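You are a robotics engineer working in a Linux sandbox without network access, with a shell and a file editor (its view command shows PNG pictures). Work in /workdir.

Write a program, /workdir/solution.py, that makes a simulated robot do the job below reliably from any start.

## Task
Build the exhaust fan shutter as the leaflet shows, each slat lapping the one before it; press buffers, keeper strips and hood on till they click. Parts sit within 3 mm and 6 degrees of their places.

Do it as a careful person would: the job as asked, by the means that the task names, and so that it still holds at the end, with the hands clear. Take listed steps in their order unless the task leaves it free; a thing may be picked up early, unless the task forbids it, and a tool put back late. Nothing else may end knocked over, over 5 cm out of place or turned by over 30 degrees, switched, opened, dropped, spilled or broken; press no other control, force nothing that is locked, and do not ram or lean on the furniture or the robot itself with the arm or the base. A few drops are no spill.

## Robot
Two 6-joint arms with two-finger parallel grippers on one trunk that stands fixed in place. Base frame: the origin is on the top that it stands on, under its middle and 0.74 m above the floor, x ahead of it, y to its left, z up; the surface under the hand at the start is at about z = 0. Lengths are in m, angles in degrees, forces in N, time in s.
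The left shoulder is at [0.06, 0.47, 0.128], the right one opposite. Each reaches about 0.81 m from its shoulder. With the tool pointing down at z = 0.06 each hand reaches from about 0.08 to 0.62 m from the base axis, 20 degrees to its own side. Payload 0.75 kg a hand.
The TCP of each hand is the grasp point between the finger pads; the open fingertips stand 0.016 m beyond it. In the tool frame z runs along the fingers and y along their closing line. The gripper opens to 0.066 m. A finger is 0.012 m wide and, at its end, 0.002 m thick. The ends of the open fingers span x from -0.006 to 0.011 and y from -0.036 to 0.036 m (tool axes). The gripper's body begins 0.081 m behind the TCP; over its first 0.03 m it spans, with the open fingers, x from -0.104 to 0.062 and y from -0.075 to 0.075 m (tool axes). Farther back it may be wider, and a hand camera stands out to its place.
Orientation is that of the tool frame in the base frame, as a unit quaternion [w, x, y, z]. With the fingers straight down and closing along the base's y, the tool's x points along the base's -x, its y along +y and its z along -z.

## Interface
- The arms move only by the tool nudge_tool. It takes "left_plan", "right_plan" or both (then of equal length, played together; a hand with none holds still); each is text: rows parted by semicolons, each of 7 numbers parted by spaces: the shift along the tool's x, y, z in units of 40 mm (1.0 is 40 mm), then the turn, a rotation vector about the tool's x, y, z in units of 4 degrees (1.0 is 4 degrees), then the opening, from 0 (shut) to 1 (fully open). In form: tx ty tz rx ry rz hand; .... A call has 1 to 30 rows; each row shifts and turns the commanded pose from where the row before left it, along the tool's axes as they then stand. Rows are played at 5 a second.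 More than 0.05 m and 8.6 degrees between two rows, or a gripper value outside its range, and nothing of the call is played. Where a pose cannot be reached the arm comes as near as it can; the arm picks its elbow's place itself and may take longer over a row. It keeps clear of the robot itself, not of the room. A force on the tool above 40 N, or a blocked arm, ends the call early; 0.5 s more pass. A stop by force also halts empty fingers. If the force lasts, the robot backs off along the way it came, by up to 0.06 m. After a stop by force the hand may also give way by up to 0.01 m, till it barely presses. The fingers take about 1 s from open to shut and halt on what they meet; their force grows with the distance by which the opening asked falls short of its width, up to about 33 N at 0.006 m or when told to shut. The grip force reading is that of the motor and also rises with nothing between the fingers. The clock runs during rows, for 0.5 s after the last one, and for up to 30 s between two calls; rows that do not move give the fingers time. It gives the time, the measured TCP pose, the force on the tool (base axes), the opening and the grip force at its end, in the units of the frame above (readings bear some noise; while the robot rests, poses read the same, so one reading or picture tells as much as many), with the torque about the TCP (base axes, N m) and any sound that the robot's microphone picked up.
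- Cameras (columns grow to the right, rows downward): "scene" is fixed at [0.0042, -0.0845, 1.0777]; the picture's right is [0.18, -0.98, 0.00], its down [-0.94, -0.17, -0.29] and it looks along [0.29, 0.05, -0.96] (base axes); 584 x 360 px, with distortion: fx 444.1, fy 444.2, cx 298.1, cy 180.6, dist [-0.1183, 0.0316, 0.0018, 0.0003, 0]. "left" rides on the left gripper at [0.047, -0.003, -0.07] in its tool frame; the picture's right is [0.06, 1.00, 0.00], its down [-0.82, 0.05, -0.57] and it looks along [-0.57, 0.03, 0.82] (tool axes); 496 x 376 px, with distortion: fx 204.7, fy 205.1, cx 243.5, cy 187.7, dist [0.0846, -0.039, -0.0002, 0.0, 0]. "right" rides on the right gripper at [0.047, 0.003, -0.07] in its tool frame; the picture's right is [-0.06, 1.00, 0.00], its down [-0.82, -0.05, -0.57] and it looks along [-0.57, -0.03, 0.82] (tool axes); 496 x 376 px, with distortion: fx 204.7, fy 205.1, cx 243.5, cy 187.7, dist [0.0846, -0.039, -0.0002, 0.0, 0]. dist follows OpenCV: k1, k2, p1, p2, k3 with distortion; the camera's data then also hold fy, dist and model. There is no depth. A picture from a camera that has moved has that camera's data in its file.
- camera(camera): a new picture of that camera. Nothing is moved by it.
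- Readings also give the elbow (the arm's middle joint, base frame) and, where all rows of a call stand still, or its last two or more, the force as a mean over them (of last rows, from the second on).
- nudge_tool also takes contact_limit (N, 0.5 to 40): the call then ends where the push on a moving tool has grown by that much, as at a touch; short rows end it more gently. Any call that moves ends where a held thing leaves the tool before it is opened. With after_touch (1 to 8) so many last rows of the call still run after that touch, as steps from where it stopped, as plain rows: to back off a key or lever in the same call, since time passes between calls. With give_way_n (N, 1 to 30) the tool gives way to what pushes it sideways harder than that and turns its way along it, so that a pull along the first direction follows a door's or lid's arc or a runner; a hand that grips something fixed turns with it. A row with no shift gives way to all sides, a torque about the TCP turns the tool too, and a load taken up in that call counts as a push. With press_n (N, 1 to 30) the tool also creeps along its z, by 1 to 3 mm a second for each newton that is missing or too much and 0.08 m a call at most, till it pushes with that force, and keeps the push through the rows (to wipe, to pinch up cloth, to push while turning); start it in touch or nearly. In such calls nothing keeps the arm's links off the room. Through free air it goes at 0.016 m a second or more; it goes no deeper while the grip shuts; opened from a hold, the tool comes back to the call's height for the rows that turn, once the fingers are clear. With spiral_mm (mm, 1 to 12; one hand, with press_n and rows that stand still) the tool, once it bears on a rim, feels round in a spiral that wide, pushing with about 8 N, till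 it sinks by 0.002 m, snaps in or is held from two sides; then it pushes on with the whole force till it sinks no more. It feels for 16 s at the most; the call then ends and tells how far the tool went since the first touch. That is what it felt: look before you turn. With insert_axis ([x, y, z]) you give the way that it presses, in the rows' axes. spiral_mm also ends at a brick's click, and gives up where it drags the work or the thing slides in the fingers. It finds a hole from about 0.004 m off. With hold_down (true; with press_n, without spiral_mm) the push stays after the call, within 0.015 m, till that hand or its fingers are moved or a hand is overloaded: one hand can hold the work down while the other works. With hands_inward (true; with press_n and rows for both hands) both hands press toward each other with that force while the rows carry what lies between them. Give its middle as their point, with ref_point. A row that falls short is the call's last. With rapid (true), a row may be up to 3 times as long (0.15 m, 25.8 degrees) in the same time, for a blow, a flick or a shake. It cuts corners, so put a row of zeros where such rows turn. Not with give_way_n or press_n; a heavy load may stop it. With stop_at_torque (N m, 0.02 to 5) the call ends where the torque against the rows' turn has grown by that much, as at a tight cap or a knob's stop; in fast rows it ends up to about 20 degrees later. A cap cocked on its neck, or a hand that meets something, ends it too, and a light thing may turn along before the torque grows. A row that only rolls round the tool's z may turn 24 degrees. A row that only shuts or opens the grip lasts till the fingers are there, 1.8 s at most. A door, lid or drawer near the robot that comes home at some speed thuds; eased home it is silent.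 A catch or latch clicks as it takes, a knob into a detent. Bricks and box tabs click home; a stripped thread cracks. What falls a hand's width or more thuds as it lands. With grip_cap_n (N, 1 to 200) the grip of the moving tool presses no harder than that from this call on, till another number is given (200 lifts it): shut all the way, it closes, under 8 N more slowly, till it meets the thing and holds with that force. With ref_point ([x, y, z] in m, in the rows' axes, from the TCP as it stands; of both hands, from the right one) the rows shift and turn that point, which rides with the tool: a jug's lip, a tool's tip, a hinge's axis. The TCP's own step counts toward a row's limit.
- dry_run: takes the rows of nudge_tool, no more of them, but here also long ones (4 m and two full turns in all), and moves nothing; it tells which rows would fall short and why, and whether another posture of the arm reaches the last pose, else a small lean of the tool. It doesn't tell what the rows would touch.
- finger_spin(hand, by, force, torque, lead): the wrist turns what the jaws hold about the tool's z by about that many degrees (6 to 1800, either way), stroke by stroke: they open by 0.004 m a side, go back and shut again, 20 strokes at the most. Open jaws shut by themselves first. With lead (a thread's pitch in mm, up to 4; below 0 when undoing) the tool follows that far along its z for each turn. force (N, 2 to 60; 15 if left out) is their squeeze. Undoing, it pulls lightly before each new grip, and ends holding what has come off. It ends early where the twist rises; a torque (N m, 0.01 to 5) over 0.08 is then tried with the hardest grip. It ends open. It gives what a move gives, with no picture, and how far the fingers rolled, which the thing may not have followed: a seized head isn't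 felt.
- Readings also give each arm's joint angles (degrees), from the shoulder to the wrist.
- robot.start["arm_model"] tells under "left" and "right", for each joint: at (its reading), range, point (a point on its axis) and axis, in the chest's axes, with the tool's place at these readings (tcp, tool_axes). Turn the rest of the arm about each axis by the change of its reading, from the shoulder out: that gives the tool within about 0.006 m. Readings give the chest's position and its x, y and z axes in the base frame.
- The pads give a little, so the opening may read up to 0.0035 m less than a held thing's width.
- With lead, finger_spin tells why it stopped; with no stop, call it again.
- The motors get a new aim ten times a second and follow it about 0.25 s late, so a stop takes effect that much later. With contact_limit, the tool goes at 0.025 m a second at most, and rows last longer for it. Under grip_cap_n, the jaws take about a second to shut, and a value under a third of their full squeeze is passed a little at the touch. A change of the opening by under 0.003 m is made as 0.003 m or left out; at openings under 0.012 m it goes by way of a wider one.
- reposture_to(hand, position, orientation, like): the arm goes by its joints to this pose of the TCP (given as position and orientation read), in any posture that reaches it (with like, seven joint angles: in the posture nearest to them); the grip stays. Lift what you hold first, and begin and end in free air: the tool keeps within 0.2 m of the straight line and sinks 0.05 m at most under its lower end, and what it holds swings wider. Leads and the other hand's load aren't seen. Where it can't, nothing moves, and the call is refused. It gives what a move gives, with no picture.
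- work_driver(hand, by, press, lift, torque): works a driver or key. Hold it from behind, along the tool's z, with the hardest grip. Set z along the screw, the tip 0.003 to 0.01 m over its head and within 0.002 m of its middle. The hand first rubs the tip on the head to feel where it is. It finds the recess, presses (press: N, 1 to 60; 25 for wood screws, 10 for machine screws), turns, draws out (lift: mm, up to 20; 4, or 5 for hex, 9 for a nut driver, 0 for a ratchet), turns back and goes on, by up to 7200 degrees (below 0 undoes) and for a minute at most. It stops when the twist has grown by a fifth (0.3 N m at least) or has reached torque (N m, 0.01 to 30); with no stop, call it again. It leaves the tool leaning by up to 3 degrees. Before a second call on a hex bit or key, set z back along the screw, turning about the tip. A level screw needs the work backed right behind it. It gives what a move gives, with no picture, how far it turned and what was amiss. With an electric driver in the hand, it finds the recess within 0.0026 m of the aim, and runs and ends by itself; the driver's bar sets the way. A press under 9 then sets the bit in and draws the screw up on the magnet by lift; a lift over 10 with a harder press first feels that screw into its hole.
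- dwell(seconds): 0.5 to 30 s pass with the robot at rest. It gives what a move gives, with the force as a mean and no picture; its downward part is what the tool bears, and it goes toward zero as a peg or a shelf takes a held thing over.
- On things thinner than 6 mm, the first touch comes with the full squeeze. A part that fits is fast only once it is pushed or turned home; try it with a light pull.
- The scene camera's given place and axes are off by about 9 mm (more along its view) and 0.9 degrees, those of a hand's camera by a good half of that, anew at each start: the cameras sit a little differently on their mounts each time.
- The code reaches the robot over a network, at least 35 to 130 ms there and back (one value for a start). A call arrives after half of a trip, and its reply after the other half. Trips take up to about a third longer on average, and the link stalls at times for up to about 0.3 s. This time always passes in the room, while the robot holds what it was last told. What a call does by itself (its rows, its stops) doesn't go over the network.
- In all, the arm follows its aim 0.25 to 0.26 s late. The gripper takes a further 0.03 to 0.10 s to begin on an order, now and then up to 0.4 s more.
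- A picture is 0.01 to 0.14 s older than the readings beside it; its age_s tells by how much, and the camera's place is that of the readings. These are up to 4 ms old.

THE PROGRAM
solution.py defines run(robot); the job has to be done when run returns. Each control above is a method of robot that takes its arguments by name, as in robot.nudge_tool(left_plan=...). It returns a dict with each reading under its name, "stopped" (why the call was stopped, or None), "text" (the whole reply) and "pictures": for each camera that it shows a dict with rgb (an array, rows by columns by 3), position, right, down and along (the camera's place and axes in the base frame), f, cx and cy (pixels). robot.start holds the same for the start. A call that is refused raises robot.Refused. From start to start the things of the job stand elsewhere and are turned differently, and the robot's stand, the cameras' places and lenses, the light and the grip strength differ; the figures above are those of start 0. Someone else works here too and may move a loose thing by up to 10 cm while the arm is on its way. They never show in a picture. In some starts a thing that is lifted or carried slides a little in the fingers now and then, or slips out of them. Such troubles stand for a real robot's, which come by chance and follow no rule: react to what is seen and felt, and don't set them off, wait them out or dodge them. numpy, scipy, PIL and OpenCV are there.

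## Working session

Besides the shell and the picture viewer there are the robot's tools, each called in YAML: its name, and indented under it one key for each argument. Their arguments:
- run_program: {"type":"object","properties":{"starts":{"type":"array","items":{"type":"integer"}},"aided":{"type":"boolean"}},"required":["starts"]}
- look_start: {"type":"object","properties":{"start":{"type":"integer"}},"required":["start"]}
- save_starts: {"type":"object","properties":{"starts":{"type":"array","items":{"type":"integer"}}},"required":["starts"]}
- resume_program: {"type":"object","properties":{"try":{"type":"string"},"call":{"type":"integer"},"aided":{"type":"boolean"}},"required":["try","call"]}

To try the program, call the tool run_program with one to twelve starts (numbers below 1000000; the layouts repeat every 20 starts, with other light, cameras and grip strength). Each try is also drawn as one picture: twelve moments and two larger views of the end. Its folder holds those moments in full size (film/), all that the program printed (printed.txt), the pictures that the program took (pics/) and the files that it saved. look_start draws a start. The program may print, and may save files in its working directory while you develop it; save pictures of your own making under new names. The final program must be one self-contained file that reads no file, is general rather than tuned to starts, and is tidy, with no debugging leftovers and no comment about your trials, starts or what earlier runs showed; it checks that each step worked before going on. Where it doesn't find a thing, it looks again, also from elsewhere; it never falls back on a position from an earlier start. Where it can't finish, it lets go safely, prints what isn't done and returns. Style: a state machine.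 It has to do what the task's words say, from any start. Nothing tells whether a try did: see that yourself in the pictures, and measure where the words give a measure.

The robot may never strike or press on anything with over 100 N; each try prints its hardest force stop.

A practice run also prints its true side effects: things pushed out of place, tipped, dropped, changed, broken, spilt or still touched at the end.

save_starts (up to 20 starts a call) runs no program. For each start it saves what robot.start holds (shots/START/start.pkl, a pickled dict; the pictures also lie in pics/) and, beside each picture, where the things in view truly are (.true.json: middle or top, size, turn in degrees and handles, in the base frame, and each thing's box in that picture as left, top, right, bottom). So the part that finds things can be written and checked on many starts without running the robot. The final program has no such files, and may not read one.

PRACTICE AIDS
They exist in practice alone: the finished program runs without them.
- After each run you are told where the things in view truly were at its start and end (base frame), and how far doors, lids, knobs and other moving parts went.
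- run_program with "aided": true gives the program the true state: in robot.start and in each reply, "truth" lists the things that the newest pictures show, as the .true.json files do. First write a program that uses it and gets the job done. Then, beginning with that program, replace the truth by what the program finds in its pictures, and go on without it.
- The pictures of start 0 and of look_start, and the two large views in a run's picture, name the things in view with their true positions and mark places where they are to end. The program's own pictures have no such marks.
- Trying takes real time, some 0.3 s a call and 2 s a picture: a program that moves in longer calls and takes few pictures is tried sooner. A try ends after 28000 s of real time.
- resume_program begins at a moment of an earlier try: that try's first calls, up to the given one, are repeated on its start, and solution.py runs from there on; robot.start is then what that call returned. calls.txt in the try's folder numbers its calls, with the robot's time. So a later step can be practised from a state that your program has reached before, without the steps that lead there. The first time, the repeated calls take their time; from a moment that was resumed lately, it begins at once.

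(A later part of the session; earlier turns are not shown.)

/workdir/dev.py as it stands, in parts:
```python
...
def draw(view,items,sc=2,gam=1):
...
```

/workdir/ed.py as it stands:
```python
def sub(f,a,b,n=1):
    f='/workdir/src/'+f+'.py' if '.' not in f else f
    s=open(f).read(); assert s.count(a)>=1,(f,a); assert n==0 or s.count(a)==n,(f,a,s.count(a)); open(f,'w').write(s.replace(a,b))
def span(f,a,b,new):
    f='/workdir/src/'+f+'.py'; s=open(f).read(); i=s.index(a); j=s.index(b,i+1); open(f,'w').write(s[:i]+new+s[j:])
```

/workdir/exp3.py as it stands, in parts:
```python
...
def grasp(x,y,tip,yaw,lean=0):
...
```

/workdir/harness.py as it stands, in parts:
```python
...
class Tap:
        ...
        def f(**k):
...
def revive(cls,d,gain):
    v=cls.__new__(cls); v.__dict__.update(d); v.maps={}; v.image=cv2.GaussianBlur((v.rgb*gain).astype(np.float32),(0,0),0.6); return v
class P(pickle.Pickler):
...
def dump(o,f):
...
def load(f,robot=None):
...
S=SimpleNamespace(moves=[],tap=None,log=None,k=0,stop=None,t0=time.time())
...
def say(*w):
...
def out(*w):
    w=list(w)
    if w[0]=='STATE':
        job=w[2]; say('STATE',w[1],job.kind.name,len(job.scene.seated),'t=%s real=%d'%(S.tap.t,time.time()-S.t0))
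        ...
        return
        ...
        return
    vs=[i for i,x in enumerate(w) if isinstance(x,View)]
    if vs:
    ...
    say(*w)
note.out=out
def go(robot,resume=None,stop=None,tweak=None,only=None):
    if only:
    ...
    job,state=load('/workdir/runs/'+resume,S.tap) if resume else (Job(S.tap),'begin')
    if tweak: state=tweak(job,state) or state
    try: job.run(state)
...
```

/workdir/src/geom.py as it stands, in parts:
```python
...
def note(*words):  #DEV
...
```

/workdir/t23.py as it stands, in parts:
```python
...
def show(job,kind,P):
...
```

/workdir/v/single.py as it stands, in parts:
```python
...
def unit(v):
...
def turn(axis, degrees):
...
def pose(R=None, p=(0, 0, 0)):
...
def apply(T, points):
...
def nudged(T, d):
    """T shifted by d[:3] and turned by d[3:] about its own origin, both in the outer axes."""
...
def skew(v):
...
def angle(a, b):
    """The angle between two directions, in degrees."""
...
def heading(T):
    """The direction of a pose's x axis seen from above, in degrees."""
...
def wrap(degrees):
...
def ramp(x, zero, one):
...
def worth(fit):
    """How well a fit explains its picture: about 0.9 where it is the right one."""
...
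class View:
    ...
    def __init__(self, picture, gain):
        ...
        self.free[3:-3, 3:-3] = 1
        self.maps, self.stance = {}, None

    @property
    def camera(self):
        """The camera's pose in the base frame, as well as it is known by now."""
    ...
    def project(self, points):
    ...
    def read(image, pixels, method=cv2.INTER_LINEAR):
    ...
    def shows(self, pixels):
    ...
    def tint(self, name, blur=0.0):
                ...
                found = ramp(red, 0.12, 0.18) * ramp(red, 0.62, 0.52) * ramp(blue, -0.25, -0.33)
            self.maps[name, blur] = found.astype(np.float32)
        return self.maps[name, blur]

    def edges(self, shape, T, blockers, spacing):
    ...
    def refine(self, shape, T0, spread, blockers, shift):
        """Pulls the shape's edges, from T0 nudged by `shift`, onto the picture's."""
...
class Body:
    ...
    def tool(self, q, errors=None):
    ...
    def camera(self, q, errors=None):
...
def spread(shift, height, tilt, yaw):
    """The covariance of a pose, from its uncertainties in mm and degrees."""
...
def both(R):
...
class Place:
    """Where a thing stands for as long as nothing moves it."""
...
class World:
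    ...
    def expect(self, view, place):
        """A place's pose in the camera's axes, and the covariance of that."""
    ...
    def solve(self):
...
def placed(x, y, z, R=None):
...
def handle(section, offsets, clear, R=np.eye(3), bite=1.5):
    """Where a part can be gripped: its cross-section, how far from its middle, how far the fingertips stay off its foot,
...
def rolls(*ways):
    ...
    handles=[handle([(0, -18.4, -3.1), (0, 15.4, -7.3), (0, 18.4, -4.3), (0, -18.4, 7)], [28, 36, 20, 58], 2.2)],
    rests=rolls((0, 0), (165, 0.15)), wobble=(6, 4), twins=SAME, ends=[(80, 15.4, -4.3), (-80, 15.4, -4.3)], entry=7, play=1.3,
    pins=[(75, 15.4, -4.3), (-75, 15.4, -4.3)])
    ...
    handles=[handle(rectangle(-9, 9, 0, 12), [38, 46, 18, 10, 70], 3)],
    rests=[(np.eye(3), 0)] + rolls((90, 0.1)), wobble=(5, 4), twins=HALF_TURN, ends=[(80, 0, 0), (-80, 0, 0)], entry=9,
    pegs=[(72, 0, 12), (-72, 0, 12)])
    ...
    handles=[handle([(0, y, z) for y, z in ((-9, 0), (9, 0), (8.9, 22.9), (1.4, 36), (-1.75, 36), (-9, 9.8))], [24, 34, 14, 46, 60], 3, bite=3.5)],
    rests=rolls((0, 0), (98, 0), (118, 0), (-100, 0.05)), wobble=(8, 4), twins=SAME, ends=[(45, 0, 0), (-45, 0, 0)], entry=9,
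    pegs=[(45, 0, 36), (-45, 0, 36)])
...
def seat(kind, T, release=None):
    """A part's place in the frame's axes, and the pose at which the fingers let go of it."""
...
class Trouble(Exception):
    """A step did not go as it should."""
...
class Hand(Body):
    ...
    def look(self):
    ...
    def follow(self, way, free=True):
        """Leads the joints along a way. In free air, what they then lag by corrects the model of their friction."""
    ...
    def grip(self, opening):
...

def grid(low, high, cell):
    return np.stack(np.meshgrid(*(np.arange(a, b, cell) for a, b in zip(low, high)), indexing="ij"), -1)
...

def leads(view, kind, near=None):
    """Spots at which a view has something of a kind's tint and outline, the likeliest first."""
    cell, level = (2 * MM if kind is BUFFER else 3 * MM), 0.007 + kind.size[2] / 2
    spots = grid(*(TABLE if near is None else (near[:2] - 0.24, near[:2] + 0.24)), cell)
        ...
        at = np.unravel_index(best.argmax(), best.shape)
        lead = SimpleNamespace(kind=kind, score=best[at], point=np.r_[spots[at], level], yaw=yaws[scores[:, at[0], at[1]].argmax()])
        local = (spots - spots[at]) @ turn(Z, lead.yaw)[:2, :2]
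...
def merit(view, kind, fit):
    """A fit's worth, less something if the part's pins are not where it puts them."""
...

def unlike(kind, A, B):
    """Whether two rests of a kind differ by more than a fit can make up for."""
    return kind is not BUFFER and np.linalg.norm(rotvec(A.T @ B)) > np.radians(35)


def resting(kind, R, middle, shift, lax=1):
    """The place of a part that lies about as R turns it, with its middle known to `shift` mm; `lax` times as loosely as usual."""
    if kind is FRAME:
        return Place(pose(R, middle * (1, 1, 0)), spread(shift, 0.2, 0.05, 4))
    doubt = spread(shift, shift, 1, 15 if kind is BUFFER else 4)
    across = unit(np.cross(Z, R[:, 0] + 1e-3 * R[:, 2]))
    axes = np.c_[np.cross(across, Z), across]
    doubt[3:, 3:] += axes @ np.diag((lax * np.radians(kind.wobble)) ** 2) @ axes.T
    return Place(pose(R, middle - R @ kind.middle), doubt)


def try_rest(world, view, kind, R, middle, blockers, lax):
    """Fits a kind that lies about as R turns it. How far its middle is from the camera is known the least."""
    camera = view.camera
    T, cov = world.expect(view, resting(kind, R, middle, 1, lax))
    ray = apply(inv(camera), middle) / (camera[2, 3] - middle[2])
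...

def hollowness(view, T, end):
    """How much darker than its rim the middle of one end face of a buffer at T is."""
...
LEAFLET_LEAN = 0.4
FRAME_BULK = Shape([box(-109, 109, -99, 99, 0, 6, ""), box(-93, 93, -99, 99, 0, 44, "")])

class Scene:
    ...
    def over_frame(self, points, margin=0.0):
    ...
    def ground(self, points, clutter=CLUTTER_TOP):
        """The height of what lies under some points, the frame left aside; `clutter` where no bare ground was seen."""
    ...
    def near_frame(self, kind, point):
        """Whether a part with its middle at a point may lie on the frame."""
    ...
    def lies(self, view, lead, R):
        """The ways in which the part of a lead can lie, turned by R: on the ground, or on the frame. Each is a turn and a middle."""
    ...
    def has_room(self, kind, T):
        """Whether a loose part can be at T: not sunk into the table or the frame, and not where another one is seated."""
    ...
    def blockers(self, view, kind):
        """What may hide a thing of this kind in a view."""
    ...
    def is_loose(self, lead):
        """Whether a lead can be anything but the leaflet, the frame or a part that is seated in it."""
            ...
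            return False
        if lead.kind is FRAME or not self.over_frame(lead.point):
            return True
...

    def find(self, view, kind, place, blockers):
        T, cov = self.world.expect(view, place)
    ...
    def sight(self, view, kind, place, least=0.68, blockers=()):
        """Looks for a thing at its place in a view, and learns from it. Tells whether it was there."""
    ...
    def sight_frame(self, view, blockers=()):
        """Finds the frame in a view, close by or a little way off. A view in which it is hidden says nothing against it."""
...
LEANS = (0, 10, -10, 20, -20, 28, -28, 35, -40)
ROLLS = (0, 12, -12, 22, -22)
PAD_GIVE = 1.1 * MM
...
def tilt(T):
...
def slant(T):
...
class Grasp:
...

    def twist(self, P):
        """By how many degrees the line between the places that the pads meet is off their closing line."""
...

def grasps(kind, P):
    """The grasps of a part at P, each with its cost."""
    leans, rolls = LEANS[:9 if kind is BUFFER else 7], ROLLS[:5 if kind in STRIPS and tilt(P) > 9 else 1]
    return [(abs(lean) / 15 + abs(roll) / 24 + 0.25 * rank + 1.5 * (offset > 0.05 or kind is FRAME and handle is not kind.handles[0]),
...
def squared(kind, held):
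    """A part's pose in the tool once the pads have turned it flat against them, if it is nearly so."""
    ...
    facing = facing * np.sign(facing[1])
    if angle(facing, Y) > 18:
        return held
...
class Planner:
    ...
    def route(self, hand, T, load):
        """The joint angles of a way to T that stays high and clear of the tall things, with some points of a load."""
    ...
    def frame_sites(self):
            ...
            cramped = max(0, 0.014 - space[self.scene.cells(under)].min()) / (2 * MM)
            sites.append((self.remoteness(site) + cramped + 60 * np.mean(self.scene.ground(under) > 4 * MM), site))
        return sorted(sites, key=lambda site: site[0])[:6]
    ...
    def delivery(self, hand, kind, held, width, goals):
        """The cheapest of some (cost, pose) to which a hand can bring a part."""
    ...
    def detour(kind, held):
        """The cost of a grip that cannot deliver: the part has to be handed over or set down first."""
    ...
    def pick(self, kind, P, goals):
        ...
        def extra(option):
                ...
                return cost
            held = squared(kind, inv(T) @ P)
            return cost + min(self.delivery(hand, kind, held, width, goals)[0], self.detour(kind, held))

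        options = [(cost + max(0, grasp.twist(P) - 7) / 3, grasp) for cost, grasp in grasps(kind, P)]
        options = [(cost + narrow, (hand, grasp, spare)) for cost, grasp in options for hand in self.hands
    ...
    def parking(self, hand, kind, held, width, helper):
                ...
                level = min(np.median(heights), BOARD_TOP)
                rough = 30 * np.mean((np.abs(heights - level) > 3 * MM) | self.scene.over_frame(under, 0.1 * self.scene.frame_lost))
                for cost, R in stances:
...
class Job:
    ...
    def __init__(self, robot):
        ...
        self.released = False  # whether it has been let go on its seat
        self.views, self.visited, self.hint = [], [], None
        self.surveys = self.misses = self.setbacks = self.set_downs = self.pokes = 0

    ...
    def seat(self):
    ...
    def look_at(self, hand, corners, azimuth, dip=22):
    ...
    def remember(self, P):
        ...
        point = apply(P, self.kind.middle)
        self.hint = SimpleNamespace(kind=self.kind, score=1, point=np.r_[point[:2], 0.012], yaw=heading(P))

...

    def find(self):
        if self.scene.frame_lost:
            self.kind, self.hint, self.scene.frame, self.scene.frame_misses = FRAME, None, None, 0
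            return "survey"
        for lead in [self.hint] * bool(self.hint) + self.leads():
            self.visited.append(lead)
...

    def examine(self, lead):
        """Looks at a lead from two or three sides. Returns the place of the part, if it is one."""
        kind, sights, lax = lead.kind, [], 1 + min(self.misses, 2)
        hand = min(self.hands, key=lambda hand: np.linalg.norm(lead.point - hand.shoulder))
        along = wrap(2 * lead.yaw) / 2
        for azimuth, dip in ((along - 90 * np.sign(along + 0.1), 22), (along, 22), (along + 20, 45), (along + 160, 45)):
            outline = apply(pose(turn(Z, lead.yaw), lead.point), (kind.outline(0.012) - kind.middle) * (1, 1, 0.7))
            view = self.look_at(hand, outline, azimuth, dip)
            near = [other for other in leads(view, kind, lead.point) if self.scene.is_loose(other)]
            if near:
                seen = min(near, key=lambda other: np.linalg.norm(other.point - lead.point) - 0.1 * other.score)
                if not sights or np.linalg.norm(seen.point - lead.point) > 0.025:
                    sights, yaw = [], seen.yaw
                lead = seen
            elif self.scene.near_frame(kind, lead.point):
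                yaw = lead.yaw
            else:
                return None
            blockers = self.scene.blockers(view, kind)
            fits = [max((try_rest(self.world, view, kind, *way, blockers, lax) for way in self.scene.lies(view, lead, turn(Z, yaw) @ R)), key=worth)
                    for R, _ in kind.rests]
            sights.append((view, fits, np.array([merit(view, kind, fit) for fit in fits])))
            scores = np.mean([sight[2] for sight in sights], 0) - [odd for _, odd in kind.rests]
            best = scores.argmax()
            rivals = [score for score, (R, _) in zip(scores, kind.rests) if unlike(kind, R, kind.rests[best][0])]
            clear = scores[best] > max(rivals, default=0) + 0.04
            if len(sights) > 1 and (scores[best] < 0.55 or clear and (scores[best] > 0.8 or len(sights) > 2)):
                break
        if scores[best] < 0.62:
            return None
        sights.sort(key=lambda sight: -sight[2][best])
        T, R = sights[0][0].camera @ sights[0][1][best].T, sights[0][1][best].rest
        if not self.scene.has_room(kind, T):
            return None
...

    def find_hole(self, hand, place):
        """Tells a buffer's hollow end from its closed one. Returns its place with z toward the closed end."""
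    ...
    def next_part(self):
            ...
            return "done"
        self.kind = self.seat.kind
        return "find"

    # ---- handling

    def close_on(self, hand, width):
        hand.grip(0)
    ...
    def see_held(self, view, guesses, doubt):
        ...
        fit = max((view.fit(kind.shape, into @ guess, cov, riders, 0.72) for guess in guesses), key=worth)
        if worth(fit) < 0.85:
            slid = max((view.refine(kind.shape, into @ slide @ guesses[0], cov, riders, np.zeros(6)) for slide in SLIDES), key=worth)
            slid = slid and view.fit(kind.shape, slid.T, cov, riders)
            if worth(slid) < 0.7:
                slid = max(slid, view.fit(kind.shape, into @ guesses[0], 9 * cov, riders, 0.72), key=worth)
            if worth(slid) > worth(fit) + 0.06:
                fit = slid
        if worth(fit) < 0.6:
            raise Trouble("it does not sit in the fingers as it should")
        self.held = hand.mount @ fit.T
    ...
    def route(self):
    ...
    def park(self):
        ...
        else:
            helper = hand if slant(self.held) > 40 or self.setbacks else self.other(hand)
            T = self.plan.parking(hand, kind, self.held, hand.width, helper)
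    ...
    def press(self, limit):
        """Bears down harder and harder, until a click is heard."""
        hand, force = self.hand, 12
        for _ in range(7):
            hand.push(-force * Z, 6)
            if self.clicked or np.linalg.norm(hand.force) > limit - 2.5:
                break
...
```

```bash
cd /workdir && cp -r src old/src_029 && cat dev.py | head -40 && python - <<'EOF'
from harness import *
import glob
v,rest=load(glob.glob('runs/029_start1/dbg/0644*examine.pkl')[0])
print(v.camera, rest[0].name, rest[1].T)
EOF
grep -n "truth" -r harness.py | head; ls runs/029_start1/pics | tail -4; cat runs/029_start1/pics/644_left.json | head -c 1500
```

```text
import pickle,sys,time
sys.path.insert(0,'/workdir')
from src.hand import *
U=np.r_[[1e3]*3,[57.3]*3]
np.set_printoptions(linewidth=200,suppress=True,precision=1)
class Rec:
    def __init__(s,robot,run=None,upto=0):
        s.old=pickle.load(open('/workdir/runs/'+run+'/log.pkl','rb'))[:upto+1] if run else []
        s.r=robot; s.start=s.old[0][2] if run else robot.start; s.Refused=robot.Refused; s.log=[('start',{},s.start)]
    def __getattr__(s,n):
        def f(**k):
            i=len(s.log)
            if i<len(s.old):
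                assert s.old[i][0]==n,(i,n); out=s.old[i][2]
                if i==len(s.old)-1: print('=====RESUMED',out.get('t'),s.r.start.get('t'))
            else: out=getattr(s.r,n)(**k)
            s.log.append((n,k,out)); return out
        return f
    def save(s): pickle.dump(s.log,open('log.pkl','wb'))
    def truth(s,name):
        for n,k,r in s.log[::-1]:
            t=[t for t in r.get('truth') or [] if t['name']==name]
            if t: return t
class Replay:
    class Refused(Exception): pass
    class End(BaseException): pass
    def __init__(s,run): s.log=pickle.load(open(run+'/log.pkl','rb')); s.start=s.log[0][2]; s.i=0
    def __getattr__(s,n):
        def f(**k):
            s.i+=1
            if s.i>=len(s.log) or s.log[s.i][0]!=n: raise Replay.End(s.i)
            return s.log[s.i][2]
        return f
def draw(view,items,sc=2,gam=1):
    im=cv2.resize((255*(view.rgb/255.)**gam).astype(np.uint8),None,fx=sc,fy=sc,interpolation=cv2.INTER_CUBIC)
    for shape,T in items:
        P,a,rim=view.edges(shape,T,[o for o in items if o[1] is not T],max(0.7,5/sc))
        for (u,v),r in zip(view.project(apply(T,P)),rim):
            cv2.circle(im,(int(round(((u+.5)*sc-.5)*8)),int(round(((v+.5)*sc-.5)*8))),6,(255,0,0) if r else (0,90,255),-1,cv2.LINE_AA,3)
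    return im
[[-1.    0.04  0.03  0.26]
 [ 0.05  0.78  0.63  0.1 ]
 [ 0.    0.63 -0.78  0.19]
 [ 0.    0.    0.    1.  ]] slat [[ 0.58  0.78  0.25 -0.03]
 [ 0.67 -0.62  0.41 -0.03]
 [ 0.47 -0.07 -0.88  0.2 ]
 [ 0.    0.    0.    1.  ]]
11:    def __init__(s,robot,n=0): s.r=robot; s.start=robot.start; s.Refused=robot.Refused; s.n=n; s.truth=robot.start.get('truth'); s.t=robot.start.get('t')
14:            s.n+=1; out=getattr(s.r,name)(**k); s.truth=out.get('truth') or s.truth; s.t=out.get('t',s.t)
15:            if name=='nudge_tool': S.moves.append((s.n,k,{a:b for a,b in out.items() if a not in('pictures','truth')}))
890_left.json
890_left.png
898_left.json
898_left.pngcat: runs/029_start1/pics/644_left.json: No such file or directory
```

```bash
cd /workdir && cat > t24.py <<'EOF'
from harness import *
import glob,time
SLACK=spread(1.0,1.0,0.4,0.4)
def agree(views,kind,T,doubt,blockers):
    for view in views:
        axes=both(view.camera[:3,:3].T)
        fit=view.fit(kind.shape,inv(view.camera)@T,axes@(doubt+SLACK)@axes.T,blockers(view))
        if fit is None: return [0],T
        told=axes.T@fit.information@axes
        told=np.linalg.solve(told@SLACK+np.eye(6),told)
        doubt=np.linalg.inv(np.linalg.inv(doubt)+told)
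        T=nudged(T,doubt@told@gap(view.camera@fit.measured,T))
    return [merit(view,kind,view.refine(kind.shape,inv(view.camera)@T,both(view.camera[:3,:3].T)@SLACK@both(view.camera[:3,:3]),blockers(view),np.zeros(6))) for view in views],T
def case(run,ns):
    ck=[f for f in sorted(glob.glob(f'runs/{run}/ck/*_find.pkl')) if int(f.split('/')[-1][:4])<ns[0]][-1]
    job,_=load(ck); views=[];fits=[]
    for n in ns:
        v,rest=load(glob.glob(f'runs/{run}/dbg/{n:04d}*examine.pkl')[0]); views.append(v); fits.append(rest[1]); kind=rest[0]
    k=int(np.argmax([worth(f) for f in fits])); T=views[k].camera@fits[k].T
    mid=apply(T,kind.middle); yaw=heading(T); print(run,ns,kind.name,[round(worth(f),2) for f in fits],mid.round(3),round(yaw),round(tilt(T)))
    order=[views[k]]+[v for v in views if v is not views[k]]
    ax=T[:3,0]; pitch=np.degrees(np.arcsin(ax[2]))
    for R,odd in kind.rests:
        t0=time.time()
        for lax in (2,):
            P=resting(kind,turn(Z,yaw)@turn(Y,-pitch)@R,mid,4,lax)
            m,Q=agree(order,kind,P.T,P.doubt,lambda v:job.scene.blockers(v,kind))
            print('   ',np.round(m,2),'%.2f'%np.mean(m),apply(Q,kind.middle).round(3)*1e3,round(heading(Q)),round(tilt(Q)),'%.1fs'%(time.time()-t0))
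for run,ns in [('029_start1',(644,646,648)),('029_start1',(659,661,663)),('029_start1',(625,627)),('029_start1',(531,533,535)),('029_start1',(601,603)),('029_start6',(658,660,662)),('029_start6',(696,698)),('029_start6',(632,634))]: case(run,ns)
EOF
python t24.py
```

```text
029_start1 (644, 646, 648) slat [np.float64(0.8), np.float64(0.8), np.float64(0.77)] [0.29 0.2  0.03] 120 19
    [0.81 0.75 0.65] 0.74 [285. 202.  24.] 119 19 0.2s
    [0.65 0.59 0.61] 0.62 [287. 203.  25.] -60 14 0.2s
    [0.52 0.43 0.44] 0.46 [287. 205.  30.] 122 156 0.2s
    [0.92 0.9  0.83] 0.88 [287. 203.  21.] -60 154 0.2s
029_start1 (659, 661, 663) slat [np.float64(0.75), np.float64(0.8), np.float64(0.79)] [0.29 0.2  0.03] 119 13
    [0.8  0.72 0.73] 0.75 [286. 202.  24.] 119 15 0.2s
    [0.58 0.47 0.5 ] 0.52 [288. 204.  23.] -61 8 0.2s
    [0.61 0.45 0.43] 0.49 [288. 205.  25.] 119 166 0.2s
    [0.83 0.89 0.83] 0.85 [287. 203.  21.] -61 157 0.2s
029_start1 (625, 627) slat [np.float64(0.88), np.float64(0.82)] [0.27 0.21 0.02] -3 21
    [0.89 0.77] 0.83 [265. 212.  22.] -3 21 0.2s
    [0.44 0.41] 0.42 [264. 207.  24.] 177 36 0.2s
    [0.64 0.61] 0.62 [264. 209.  19.] -3 157 0.1s
    [0.37 0.57] 0.47 [265. 214.  18.] 177 163 0.1s
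029_start1 (531, 533, 535) slat [np.float64(0.89), np.float64(0.84), np.float64(0.82)] [0.22 0.16 0.04] -132 18
    [0.84 0.79 0.74] 0.79 [219. 158.  39.] -132 18 0.2s
    [0.59 0.56 0.51] 0.56 [218. 158.  39.] 48 17 0.2s
    [0.45 0.49 0.37] 0.44 [215. 159.  44.] -134 158 0.2s
    [0.68 0.69 0.59] 0.65 [219. 157.  36.] 48 163 0.2s
029_start1 (601, 603) slat [np.float64(0.93), np.float64(0.95)] [0.29 0.26 0.01] 1 5
    [0.88 0.94] 0.91 [290. 256.  15.] 1 6 0.1s
    [0.66 0.5 ] 0.58 [290. 256.  15.] -179 6 0.1s
    [0.58 0.53] 0.56 [290. 254.  12.] 1 170 0.1s
    [0.75 0.7 ] 0.73 [290. 258.  11.] -179 174 0.1s
029_start6 (658, 660, 662) hood [np.float64(0.8), np.float64(0.69), np.float64(0.57)] [ 0.34 -0.16  0.02] 81 88
    [0.67 0.54 0.35] 0.52 [ 341. -160.   16.] 82 22 0.2s
    [0.6  0.45 0.37] 0.47 [ 336. -158.   20.] -95 10 0.3s
    [0.88 0.72 0.63] 0.74 [ 337. -158.   19.] 81 88 0.2s
    [0.66 0.4  0.43] 0.49 [ 338. -159.   12.] -96 132 0.2s
    [0.64 0.37 0.35] 0.45 [ 336. -157.   25.] 79 97 0.2s
    [0.76 0.39 0.42] 0.52 [ 336. -158.   16.] -98 132 0.2s
    [0.57 0.5  0.54] 0.53 [ 340. -160.    8.] 82 105 0.2s
    [0.89 0.98 0.84] 0.90 [ 337. -157.   19.] -99 88 0.2s
029_start6 (696, 698) hood [np.float64(0.92), np.float64(0.7)] [0.24 0.2  0.04] -8 22
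    [0.95 0.9 ] 0.92 [242. 197.  35.] -7 23 0.2s
    [0.54 0.51] 0.52 [243. 203.  33.] 171 10 0.2s
    [0.62 0.26] 0.44 [240. 193.  33.] -10 118 0.2s
    [0.66 0.4 ] 0.53 [241. 196.  23.] 173 116 0.2s
    [0.62 0.26] 0.44 [240. 193.  34.] -10 119 0.2s
    [0.69 0.33] 0.51 [241. 199.  28.] 176 117 0.2s
    [0.55 0.39] 0.47 [240. 195.  20.] -8 115 0.2s
    [0.58 0.27] 0.42 [241. 195.  29.] 171 102 0.3s
029_start6 (632, 634) hood [np.float64(0.93), np.float64(0.91)] [ 0.49 -0.25  0.02] 169 108
    [0.68 0.57] 0.62 [ 489. -252.   20.] 170 24 0.2s
    [0.68 0.64] 0.66 [ 488. -260.   15.] -10 15 0.2s
    [0.91 0.91] 0.91 [ 489. -250.   17.] 170 108 0.2s
    [0.76 0.64] 0.70 [ 488. -255.   20.] -10 68 0.2s
    [0.9  0.91] 0.91 [ 489. -250.   17.] 170 108 0.2s
    [0.63 0.62] 0.62 [ 489. -251.   13.] -12 115 0.2s
    [0.63 0.63] 0.63 [ 489. -249.    7.] 171 115 0.2s
    [0.73 0.72] 0.72 [ 489. -250.   18.] -10 109 0.2s
```

```bash
cd /workdir && cat > t25.py <<'EOF'
from harness import *
import glob
job,_=load(glob.glob('runs/029_start1/ck/0219_insert.pkl')[0]); hand=job.hand
into=inv(hand.mount)
v0,r0=load(glob.glob('runs/029_start1/dbg/0244*held.pkl')[0]); held=hand.mount@r0[1].T
print(np.round(apply(held,BUFFER.middle)*1e3,1),np.round(held[:3,2],2))
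doubt = np.diag(np.r_[0.5 * MM, 0.3 * MM, 0.7 * MM, np.radians([0.4, 1.5, 0.4])] ** 2)
cov = both(into[:3, :3]) @ doubt @ both(into[:3, :3].T)
pads=pose(p=FINGERTIPS[0]-3*MM*Z)
for n in (248,252,260):
    v,r=load(glob.glob(f'runs/029_start1/dbg/0{n}*held.pkl')[0])
    res=[]
    for x in (0,-2.5,2.5):
        for z in (-4,-2,0,2,4,8):
            for p in (0,-8,8,-16,16):
                f=v.refine(BUFFER.shape,into@pads@placed(x,0,z,turn(Y,p))@inv(pads)@held,cov,[],np.zeros(6))
                if f: res.append((round(worth(f),2),x,z,p,np.round(gap(hand.mount@f.T,held)*U,1).tolist()))
    print(n); [print('  ',r) for r in sorted(res,reverse=True)[:8]]
EOF
python t25.py
```

```text
[ 5.5 -0.  14.3] [-0.38  0.02 -0.92]
248
   (np.float64(0.92), -2.5, 8, 8, [-1.4, 0.0, 7.6, -0.1, 10.5, 0.0])
   (np.float64(0.86), -2.5, 8, 16, [-1.2, -0.1, 7.7, 0.1, 12.3, -0.0])
   (np.float64(0.84), 0, 8, 8, [-1.1, 0.0, 7.0, -0.1, 10.6, 0.0])
   (np.float64(0.84), 0, 2, 8, [0.3, -0.0, 0.6, -0.1, 5.1, 0.0])
   (np.float64(0.83), 0, 2, 0, [0.2, 0.0, 0.4, -0.1, 3.7, 0.0])
   (np.float64(0.83), -2.5, 4, 8, [-0.9, -0.0, 5.9, -0.0, 9.5, 0.0])
   (np.float64(0.81), 2.5, -2, 0, [0.9, 0.0, -1.9, 0.1, 2.7, -0.0])
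   (np.float64(0.81), 0, 0, 0, [0.5, 0.0, -0.7, -0.0, 2.8, 0.0])
252
   (np.float64(0.95), 0, 0, 0, [0.3, 0.0, -0.3, -0.1, 3.0, 0.0])
   (np.float64(0.93), 0, 2, 0, [0.2, 0.0, 0.3, -0.1, 3.2, 0.0])
   (np.float64(0.91), 0, 2, 8, [0.4, 0.0, -0.0, -0.1, 4.3, 0.0])
   (np.float64(0.9), -2.5, 2, 8, [0.1, -0.0, 0.5, -0.1, 3.9, 0.0])
   (np.float64(0.89), 0, 0, 8, [0.6, 0.0, -0.6, -0.0, 4.2, 0.0])
   (np.float64(0.89), -2.5, 0, 0, [0.1, -0.0, 0.3, -0.1, 2.9, 0.0])
   (np.float64(0.88), 2.5, -2, 0, [0.8, 0.0, -1.4, -0.0, 3.0, 0.0])
   (np.float64(0.88), 0, 4, 8, [0.1, 0.0, 0.7, -0.1, 4.4, 0.0])
260
   (np.float64(0.93), 0, 2, 8, [0.4, 0.0, 0.1, -0.1, 4.4, 0.1])
   (np.float64(0.93), 0, 2, 0, [0.2, -0.0, 0.3, -0.1, 3.4, 0.1])
   (np.float64(0.91), 0, 0, 0, [0.4, -0.0, -0.3, -0.1, 3.2, 0.0])
   (np.float64(0.9), 0, 4, 8, [0.1, -0.0, 0.8, -0.1, 4.6, 0.1])
   (np.float64(0.9), 0, 0, 8, [0.6, 0.0, -0.5, -0.1, 4.3, 0.0])
   (np.float64(0.9), -2.5, 2, 8, [0.2, -0.0, 0.6, -0.1, 4.2, 0.1])
   (np.float64(0.89), 0, 4, 0, [-0.0, 0.0, 1.0, -0.2, 3.6, 0.1])
   (np.float64(0.88), -2.5, 4, 8, [-0.1, 0.0, 1.2, -0.2, 4.5, 0.1])
```

```bash
cd /workdir && cat > e2.py <<'EOF'
from ed import *
# ---- view: changes since an earlier picture
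sub('view','''        self.maps, self.stance = {}, None
''','''        self.maps, self.stance, self.changes = {}, None, None
''')
sub('view','''            self.maps[name, blur] = found.astype(np.float32)
        return self.maps[name, blur]
''','''            if self.changes is not None and not blur and name != "black":
                found = found * self.changes
            self.maps[name, blur] = found.astype(np.float32)
        return self.maps[name, blur]

    def keep_changes(self, earlier, motion, level):
        """Blanks the tints wherever an earlier view from about the same place shows the same.

        `motion` takes what lies at the height `level` back to where it lay then."""
        height, width = self.free.shape
        camera = self.camera
        rays = self.rays(np.stack(np.meshgrid(np.arange(width), np.arange(height)), -1)) @ camera[:3, :3].T
        points = camera[:3, 3] + rays * (level - camera[2, 3]) / np.minimum(rays[:, 2:], -1e-3)
        pixels = earlier.project(apply(inv(earlier.camera) @ motion, points)).reshape(height, width, 2)
        steps = [np.abs(np.log((self.image + 20) / (self.read(earlier.image, pixels + shift) + 20))).max(2)
                 for shift in itertools.product((-0.8, 0, 0.8), repeat=2)]
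        changes = np.where(earlier.shows(pixels), ramp(np.min(steps, 0), 0.03, 0.09), 1).astype(np.float32)
        self.changes, self.maps = cv2.medianBlur(changes, 3), {}
''')
# ---- seek
sub('seek','''def leads(view, kind, near=None):
    """Spots at which a view has something of a kind's tint and outline, the likeliest first."""
    cell, level = (2 * MM if kind is BUFFER else 3 * MM), 0.007 + kind.size[2] / 2''',
'''def leads(view, kind, near=None, foot=0.007):
    """Spots at which a view has something of a kind's tint and outline, the likeliest first."""
    cell, level = (2 * MM if kind is BUFFER else 3 * MM), foot + kind.size[2] / 2''')
sub('seek','''        lead = SimpleNamespace(kind=kind, score=best[at], point=np.r_[spots[at], level], yaw=yaws[scores[:, at[0], at[1]].argmax()])''',
'''        lead = Lead(kind, np.r_[spots[at], level], yaws[scores[:, at[0], at[1]].argmax()], best[at], view)''')
sub('seek','''def grid(low''','''class Lead:
    """A spot at which a part may lie, and the view that shows it, if any does."""

    def __init__(self, kind, point, yaw, score=1, view=None):
        self.kind, self.point, self.yaw, self.score, self.view = kind, point, yaw, score, view

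    @property
    def fresh(self):
        """Whether it is known to be something that was not there before."""
        return self.view is not None and self.view.changes is not None


def grid(low''')
span('seek','def unlike(','def resting(','''def unlike(kind, A, B):
    """Whether a kind lies in another way at A than at B."""
    if kind is BUFFER:
        return abs(A[:3, 2] @ B[:3, 2]) < 0.8
    return min(np.linalg.norm(gap(A, B @ twin)[3:]) for twin in kind.twins) > np.radians(35)


def oddness(kind, T):
    """How unusual it is for a kind to lie as at T."""
    return max(kind.rests, key=lambda rest: rest[0][2] @ T[2, :3])[1]


def other_rests(kind, T):
    """All the ways in which a kind can lie where T has it."""
    along, across = T[:3, 0], unit(np.cross(Z, T[:3, 0] + 1e-3 * T[:3, 2]))
    base = np.c_[along, across, np.cross(along, across)] if kind in STRIPS else np.eye(3) if kind is BUFFER else T[:3, :3]
    return [Rotation.from_matrix(base @ R).as_matrix() for R, _ in kind.rests]


''')
span('seek','def try_rest(','def hollowness(','')
# ---- scene
sub('scene','''        if lead.kind is FRAME or not self.over_frame(lead.point):''','''        if lead.kind is FRAME or lead.fresh or not self.over_frame(lead.point):''')
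sub('scene','''    def find(self, view, kind, place, blockers):''','''    def agree(self, views, kind, place):
        """Fits a kind in some views at once, from a rough place. Returns how well it explains them, and its pose."""
        T, doubt = place.T, place.doubt
        for view in views:
            into = both(view.camera[:3, :3].T)
            seen, slack = self.world.expect(view, Place(T, SLACK))
            fit = view.fit(kind.shape, seen, into @ doubt @ into.T + slack, self.blockers(view, kind))
            if fit is None:
                return 0, T
            told = into.T @ np.linalg.solve(fit.information @ slack + np.eye(6), fit.information) @ into
            doubt = np.linalg.inv(np.linalg.inv(doubt) + told)
            T = nudged(T, doubt @ told @ gap(view.camera @ fit.measured, T))
        fits = [view.fit(kind.shape, *self.world.expect(view, Place(T, SLACK)), self.blockers(view, kind)) for view in views[len(views) == 1:]]
        score = np.mean([merit(view, kind, fit) for view, fit in zip(views, fits or [fit])])
        return score - oddness(kind, T) - 0.3 * (not self.has_room(kind, T)), T

    def first_guess(self, view, lead, lax):
        """How the part of a lead lies, as far as one view tells. How far it is from the camera is known the least."""
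        kind, eye, guesses = lead.kind, view.camera[:3, 3], []
        for R, _ in kind.rests:
            for way, middle in self.lies(view, lead, turn(Z, lead.yaw) @ R):
                place, ray = resting(kind, way, middle, np.sqrt(lax) * (1.5 if kind is BUFFER else 4), lax), (middle - eye) / (eye - middle)[2]
                place.doubt[:3, :3] += (lax * 9 * MM) ** 2 * np.outer(ray, ray) * (kind is not FRAME)
                guesses.append(self.agree([view], kind, place))
        return max(guesses, key=lambda guess: guess[0])

    def weigh(self, views, kind, poses):
        """The ways in which a part can lie at or like some poses, each with how well it explains some views; the best first."""
        ways = [(T[:3, :3], apply(T, kind.middle)) for T in poses] + [(R, apply(poses[0], kind.middle)) for R in other_rests(kind, poses[0])]
        return sorted((self.agree(views, kind, resting(kind, R, middle, 4, 2)) for R, middle in ways), key=lambda guess: -guess[0])

    def find(self, view, kind, place, blockers):''')
sub('scene','''FRAME_BULK =''','''SLACK = spread(0.8, 0.8, 0.4, 0.4)
FRAME_BULK =''')
# ---- job
sub('job','''SimpleNamespace(kind=self.kind, score=1, point=np.r_[point[:2], 0.012], yaw=heading(P))''','''Lead(self.kind, np.r_[point[:2], 0.012], heading(P))''')
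span('job','    def examine(self, lead):','    def find_hole(','''    def examine(self, lead):
        """Looks at a lead from two to four sides. Returns the place of the part, if it is one."""
        kind, lax = lead.kind, 1 + min(self.misses, 2)
        views, (score, T) = ([lead.view], self.scene.first_guess(lead.view, lead, lax)) if lead.fresh else ([], (0, None))
        hand = min(self.hands, key=lambda hand: np.linalg.norm(lead.point - hand.shoulder))
        along = wrap(2 * lead.yaw) / 2
        for azimuth, dip in ((along - 90 * np.sign(along + 0.1), 22), (along, 22), (along + 20, 45), (along + 160, 45)):
            outline = apply(pose(turn(Z, lead.yaw), lead.point), (kind.outline(0.012) - kind.middle) * (1, 1, 0.7))
            view = self.look_at(hand, outline, azimuth, dip)
            near = [other for other in leads(view, kind, lead.point) if self.scene.is_loose(other)]
            if not near and not self.scene.near_frame(kind, lead.point):
                return None
            seen = min(near, key=lambda other: np.linalg.norm(other.point - lead.point) - 0.1 * other.score, default=lead)
            alone, anew = self.scene.first_guess(view, seen, lax)
            views = [view] + views
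            guesses = self.scene.weigh(views, kind, [anew] if T is None else [anew, T] if alone > score else [T, anew])
            if guesses[0][0] < alone - 0.15 and not (lead.fresh and score > 0.7):
                views, guesses = [view], self.scene.weigh([view], kind, [anew])
            score, T = guesses[0]
            note("  examine", kind.name, seen.score, seen.yaw, alone, [round(100 * g[0]) for g in guesses], "TRUE", kind, T, view)  #DEV
            if score > 0.6:
                lead = Lead(kind, apply(T, kind.middle), heading(T), view=lead.view)
            clear = all(score > rival + 0.04 for rival, other in guesses if unlike(kind, T, other))
            if score < 0.45 or len(views) > 1 and (score < 0.55 or clear and (score > 0.8 or len(views) > 2)):
                break
        if score < 0.62:
            return None
        place = resting(kind, T[:3, :3], apply(T, kind.middle), 4)
        for view in views:
            self.scene.sight(view, kind, place, 0.7)
        return self.find_hole(hand, place) if kind is BUFFER else place

''')
sub('job','''        for lead in [self.hint] * bool(self.hint) + self.leads():''','''        strayed = self.overview and (self.misses or self.setbacks and self.hint and self.scene.near_frame(self.kind, self.hint.point))
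        for lead in (self.changes() if strayed and self.kind is not FRAME else []) + [self.hint] * bool(self.hint) + self.leads():''')
sub('job','''    def find(self):''','''    def changes(self):
        """Leads on and round the frame, from what has changed there since the overview."""
        earlier, frame = self.overview
        hand = earlier.stance.body
        self.use(hand)
        hand.opening = FULL_OPENING
        self.travel(hand, hand.tool(earlier.stance.q))
        view = hand.look()
        self.scene.sight_frame(view)
        view.keep_changes(earlier, frame.T @ inv(self.scene.frame.T), 0.025)
        found = [lead for lead in leads(view, self.kind, foot=0.025) if self.scene.near_frame(self.kind, lead.point)]
        note("  changes", [(round(float(lead.score), 2), lead.point[:2].round(3).tolist(), lead.yaw) for lead in found], view)  #DEV
        return found[:2 + self.misses]

    def find(self):''')
sub('job','''        self.views, self.visited, self.hint = [], [], None
''','''        self.views, self.visited, self.hint, self.overview = [], [], None, None
''')
sub('job','''            self.kind, self.hint, self.scene.frame, self.scene.frame_misses = FRAME, None, None, 0''','''            self.kind, self.hint, self.overview, self.scene.frame, self.scene.frame_misses = FRAME, None, None, None, 0''')
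sub('job','''        self.kind = self.seat.kind
        return "find"

    # ---- handling''','''        self.kind = self.seat.kind
        view = self.look_at(self.hand, apply(self.scene.frame.T, FRAME.corners), heading(self.hand.T) + 180, 10)
        self.overview = (view, self.scene.frame) if self.scene.sight_frame(view) else None
        return "find"

    # ---- handling''')
sub('job','''        if worth(fit) < 0.85:
            slid = max((view.refine(kind.shape, into @ slide @ guesses[0], cov, riders, np.zeros(6)) for slide in SLIDES), key=worth)''',
'''        if worth(fit) < 0.85:
            slides = [slide for slide in SLIDES if kind is not BUFFER or slide[2, 3] < 5 * MM]
            slid = max((view.refine(kind.shape, into @ slide @ guesses[0], cov, riders, np.zeros(6)) for slide in slides), key=worth)''')
sub('job','''            if worth(slid) > worth(fit) + 0.06:
                fit = slid
                note("  slid", view, kind, fit, into @ guesses[0])  #DEV
''','''            if worth(slid) > worth(fit) + (0.1 if kind is BUFFER else 0.06):
                fit = slid
                note("  slid", view, kind, fit, into @ guesses[0])  #DEV
        if fit and worth(fit) < 0.76 and kind in (SLAT, HOOD):
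            flips = [pose(p=kind.middle) @ pose(turn(axis, 180)) @ pose(p=-kind.middle) for axis in (X, Y, Z)]
            flipped = max((view.fit(kind.shape, fit.T @ flip, 9 * cov, riders, 0.72) for flip in flips), key=worth)
            if worth(flipped) > worth(fit) + 0.12:
                fit = flipped
                note("  flipped", view, kind, fit, into @ guesses[0])  #DEV
''')
sub('job','''            helper = hand if slant(self.held) > 40 or self.setbacks else self.other(hand)''','''            helper = self.other(hand) if slant(self.held) < 40 and (self.setbacks + self.set_downs) % 2 else hand''')
sub('job','''        hand, force = self.hand, 12
''','''        hand, force, start = self.hand, 12, self.hand.T[:3, 3]
''')
sub('job','''            if self.clicked or np.linalg.norm(hand.force) > limit - 2.5:''','''            if self.clicked or np.linalg.norm(hand.force) > limit - 2.5 or np.linalg.norm(hand.T[:3, 3] - start) > 0.011:''')
# ---- parts, plan
sub('parts','''rests=rolls((0, 0), (165, 0.15))''','''rests=rolls((0, 0), (165, 0.03))''')
sub('parts','''rolls((90, 0.1))''','''rolls((90, 0.04))''')
sub('parts','''(-100, 0.05)''','''(-100, 0.02)''')
sub('plan','''ROLLS = (0, 12, -12, 22, -22)''','''ROLLS = (0, 7, -7, 14, -14, 22, -22)''')
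sub('plan','''ROLLS[:5 if kind in STRIPS and tilt(P) > 9 else 1]''','''ROLLS[:7 if kind in STRIPS and tilt(P) > 4 else 1]''')
sub('plan','''            held = squared(kind, inv(T) @ P)
            return cost + min(self.delivery(hand, kind, held, width, goals)[0], self.detour(kind, held))

        options = [(cost + max(0, grasp.twist(P) - 7) / 3, grasp) for cost, grasp in grasps(kind, P)]''',
'''            helds = [squared(kind, inv(T) @ P)] + [inv(T) @ P] * (kind is SLAT)
            return cost + max(min(self.delivery(hand, kind, held, width, goals)[0], self.detour(kind, held)) for held in helds)

        options = [(cost + grasp.skew(kind, P), grasp) for cost, grasp in grasps(kind, P)]''')
span('plan','    def twist(self, P):','def grasps(','''    def skew(self, kind, P):
        """The cost of pads that meet a part askew: a block turns flat against them, but a slat is flipped."""
        T, width, up = self.at(P)
        if kind is not SLAT:
            return (kind in STRIPS) * max(0, np.degrees(np.arccos(np.abs(T[:3, 1] @ P[:3, :3]).max().clip(0, 1))) - 14) / 6
        side, height = np.array([T[:3, 1], up]) @ apply(P, self.handle.section).T
        one, other = height[side > side.max() - 2.5 * MM], height[side < side.min() + 2.5 * MM]
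        return max(0, np.degrees(max(one.min() - other.max(), other.min() - one.max()) / width) - 7) / 3


''')
sub('plan','''    if angle(facing, Y) > 18:''','''    if angle(facing, Y) > (25 if kind in (KEEPER, HOOD) else 18):''')
sub('plan','''60 * np.mean(self.scene.ground(under) > 4 * MM), site)''','''60 * max(0, np.mean(self.scene.ground(under) > 4 * MM) - 0.02), site)''')
sub('plan','''                rough = 30 * np.mean(''','''                # The boards carry cradles that the chart does not show.
                rough = 3 * ramp(level, 0, BOARD_TOP) + 30 * np.mean(''')
EOF
python e2.py && python - <<'EOF'
from ed import *
sub('/workdir/harness.py','''    vs=[i for i,x in enumerate(w) if isinstance(x,View)]''','''    if 'TRUE' in [x for x in w if isinstance(x,str)]:
        i=[k for k,x in enumerate(w) if isinstance(x,str) and x=='TRUE'][0]; kind,T,v=w[i+1:i+4]; m=apply(T,kind.middle)
        w=w[:i]+['at',np.round(m*1e3).astype(int).tolist(),round(heading(T)),round(tilt(T))]
        ts=[t for t in (S.tap and S.tap.truth or []) if t['name'].split()[-1]==kind.name.split()[-1] and 'centre' in t]
        if ts:
            t=min(ts,key=lambda t:np.linalg.norm(np.array(t['centre'])-m)); w+=['true',np.round(np.array(t['centre'])*1e3).astype(int).tolist(),round(t.get('yaw',0)),round(t.get('tilt',0))]
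        if S.tap:
            S.k+=1; cv2.imwrite('dbg/%04d_%d_%s.jpg'%(S.tap.n,S.k,w[0].strip()),draw(v,[(kind.shape,inv(v.camera)@T)],2)[:,:,::-1])
            dump((v,[kind,T,ts]),'dbg/%04d_%d_%s.pkl'%(S.tap.n,S.k,w[0].strip()))
        return say(*w)
    vs=[i for i,x in enumerate(w) if isinstance(x,View)]''')
sub('/workdir/harness.py','''    v=cls.__new__(cls); v.__dict__.update(d);''','''    v=cls.__new__(cls); v.changes=None; v.__dict__.update(d);''')
sub('/workdir/harness.py','''    if tweak: state=tweak(job,state) or state''','''    if not hasattr(job,'overview'): job.overview=None
    if drops: dropper(job,robot,**drops)
    if tweak: state=tweak(job,state) or state''')
sub('/workdir/harness.py','''def go(robot,resume=None,stop=None,tweak=None,only=None):''','''def dropper(job,robot,chance=1.0,most=1,late=0.6,kinds=None,seed=0):
    rng=np.random.default_rng(int(abs(robot.start['left_position'][0])*1e6)+seed); count={}
    def travel(self,hand,T):
        key=(self.kind.name,len(self.scene.seated))
        carrying=hand is self.hand and self.held is not None and np.linalg.norm(T[:3,3]-hand.T[:3,3])>0.05
        if not carrying or count.get(key,0)>=most or rng.random()>chance or kinds and self.kind.name.split()[-1] not in kinds: return old(self,hand,T)
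        count[key]=count.get(key,0)+1
        way=self.plan.route(hand,T,apply(self.held,self.kind.corners))
        d=np.r_[0,np.cumsum(np.linalg.norm(np.diff([hand.tool(q)[:3,3] for q in way],axis=0),axis=1))]
        share=rng.uniform(0.5,1) if rng.random()<late else rng.uniform(0,1)
        cut=int(np.clip(np.searchsorted(d,share*d[-1])-2,1,len(way)-2))
        hand.follow(way[:cut]); hand.opening=min(hand.width+0.02,FULL_OPENING); hand.follow((way[cut:]+[way[-1]]*3)[:3]); hand.grip(0)
        say('DROP',key,round(share,2),hand.T[:3,3].round(3)); raise Trouble('dropped on purpose')
    old=Job.travel; Job.travel=travel
def go(robot,resume=None,stop=None,tweak=None,only=None,drops=None):''')
EOF
python - <<'EOF'
import pickle,glob
import json
print([ {k:v for k,v in t.items()} for t in json.load(open(sorted(glob.glob('/workdir/shots/*/pics/*scene.true.json'))[0]))][:2] if glob.glob('/workdir/shots/*/pics/*scene.true.json') else glob.glob('/workdir/shots/0/*'))
EOF
```

```text
Traceback (most recent call last):
  File "<stdin>", line 3, in <module>
AttributeError: 'str' object has no attribute 'items'
```

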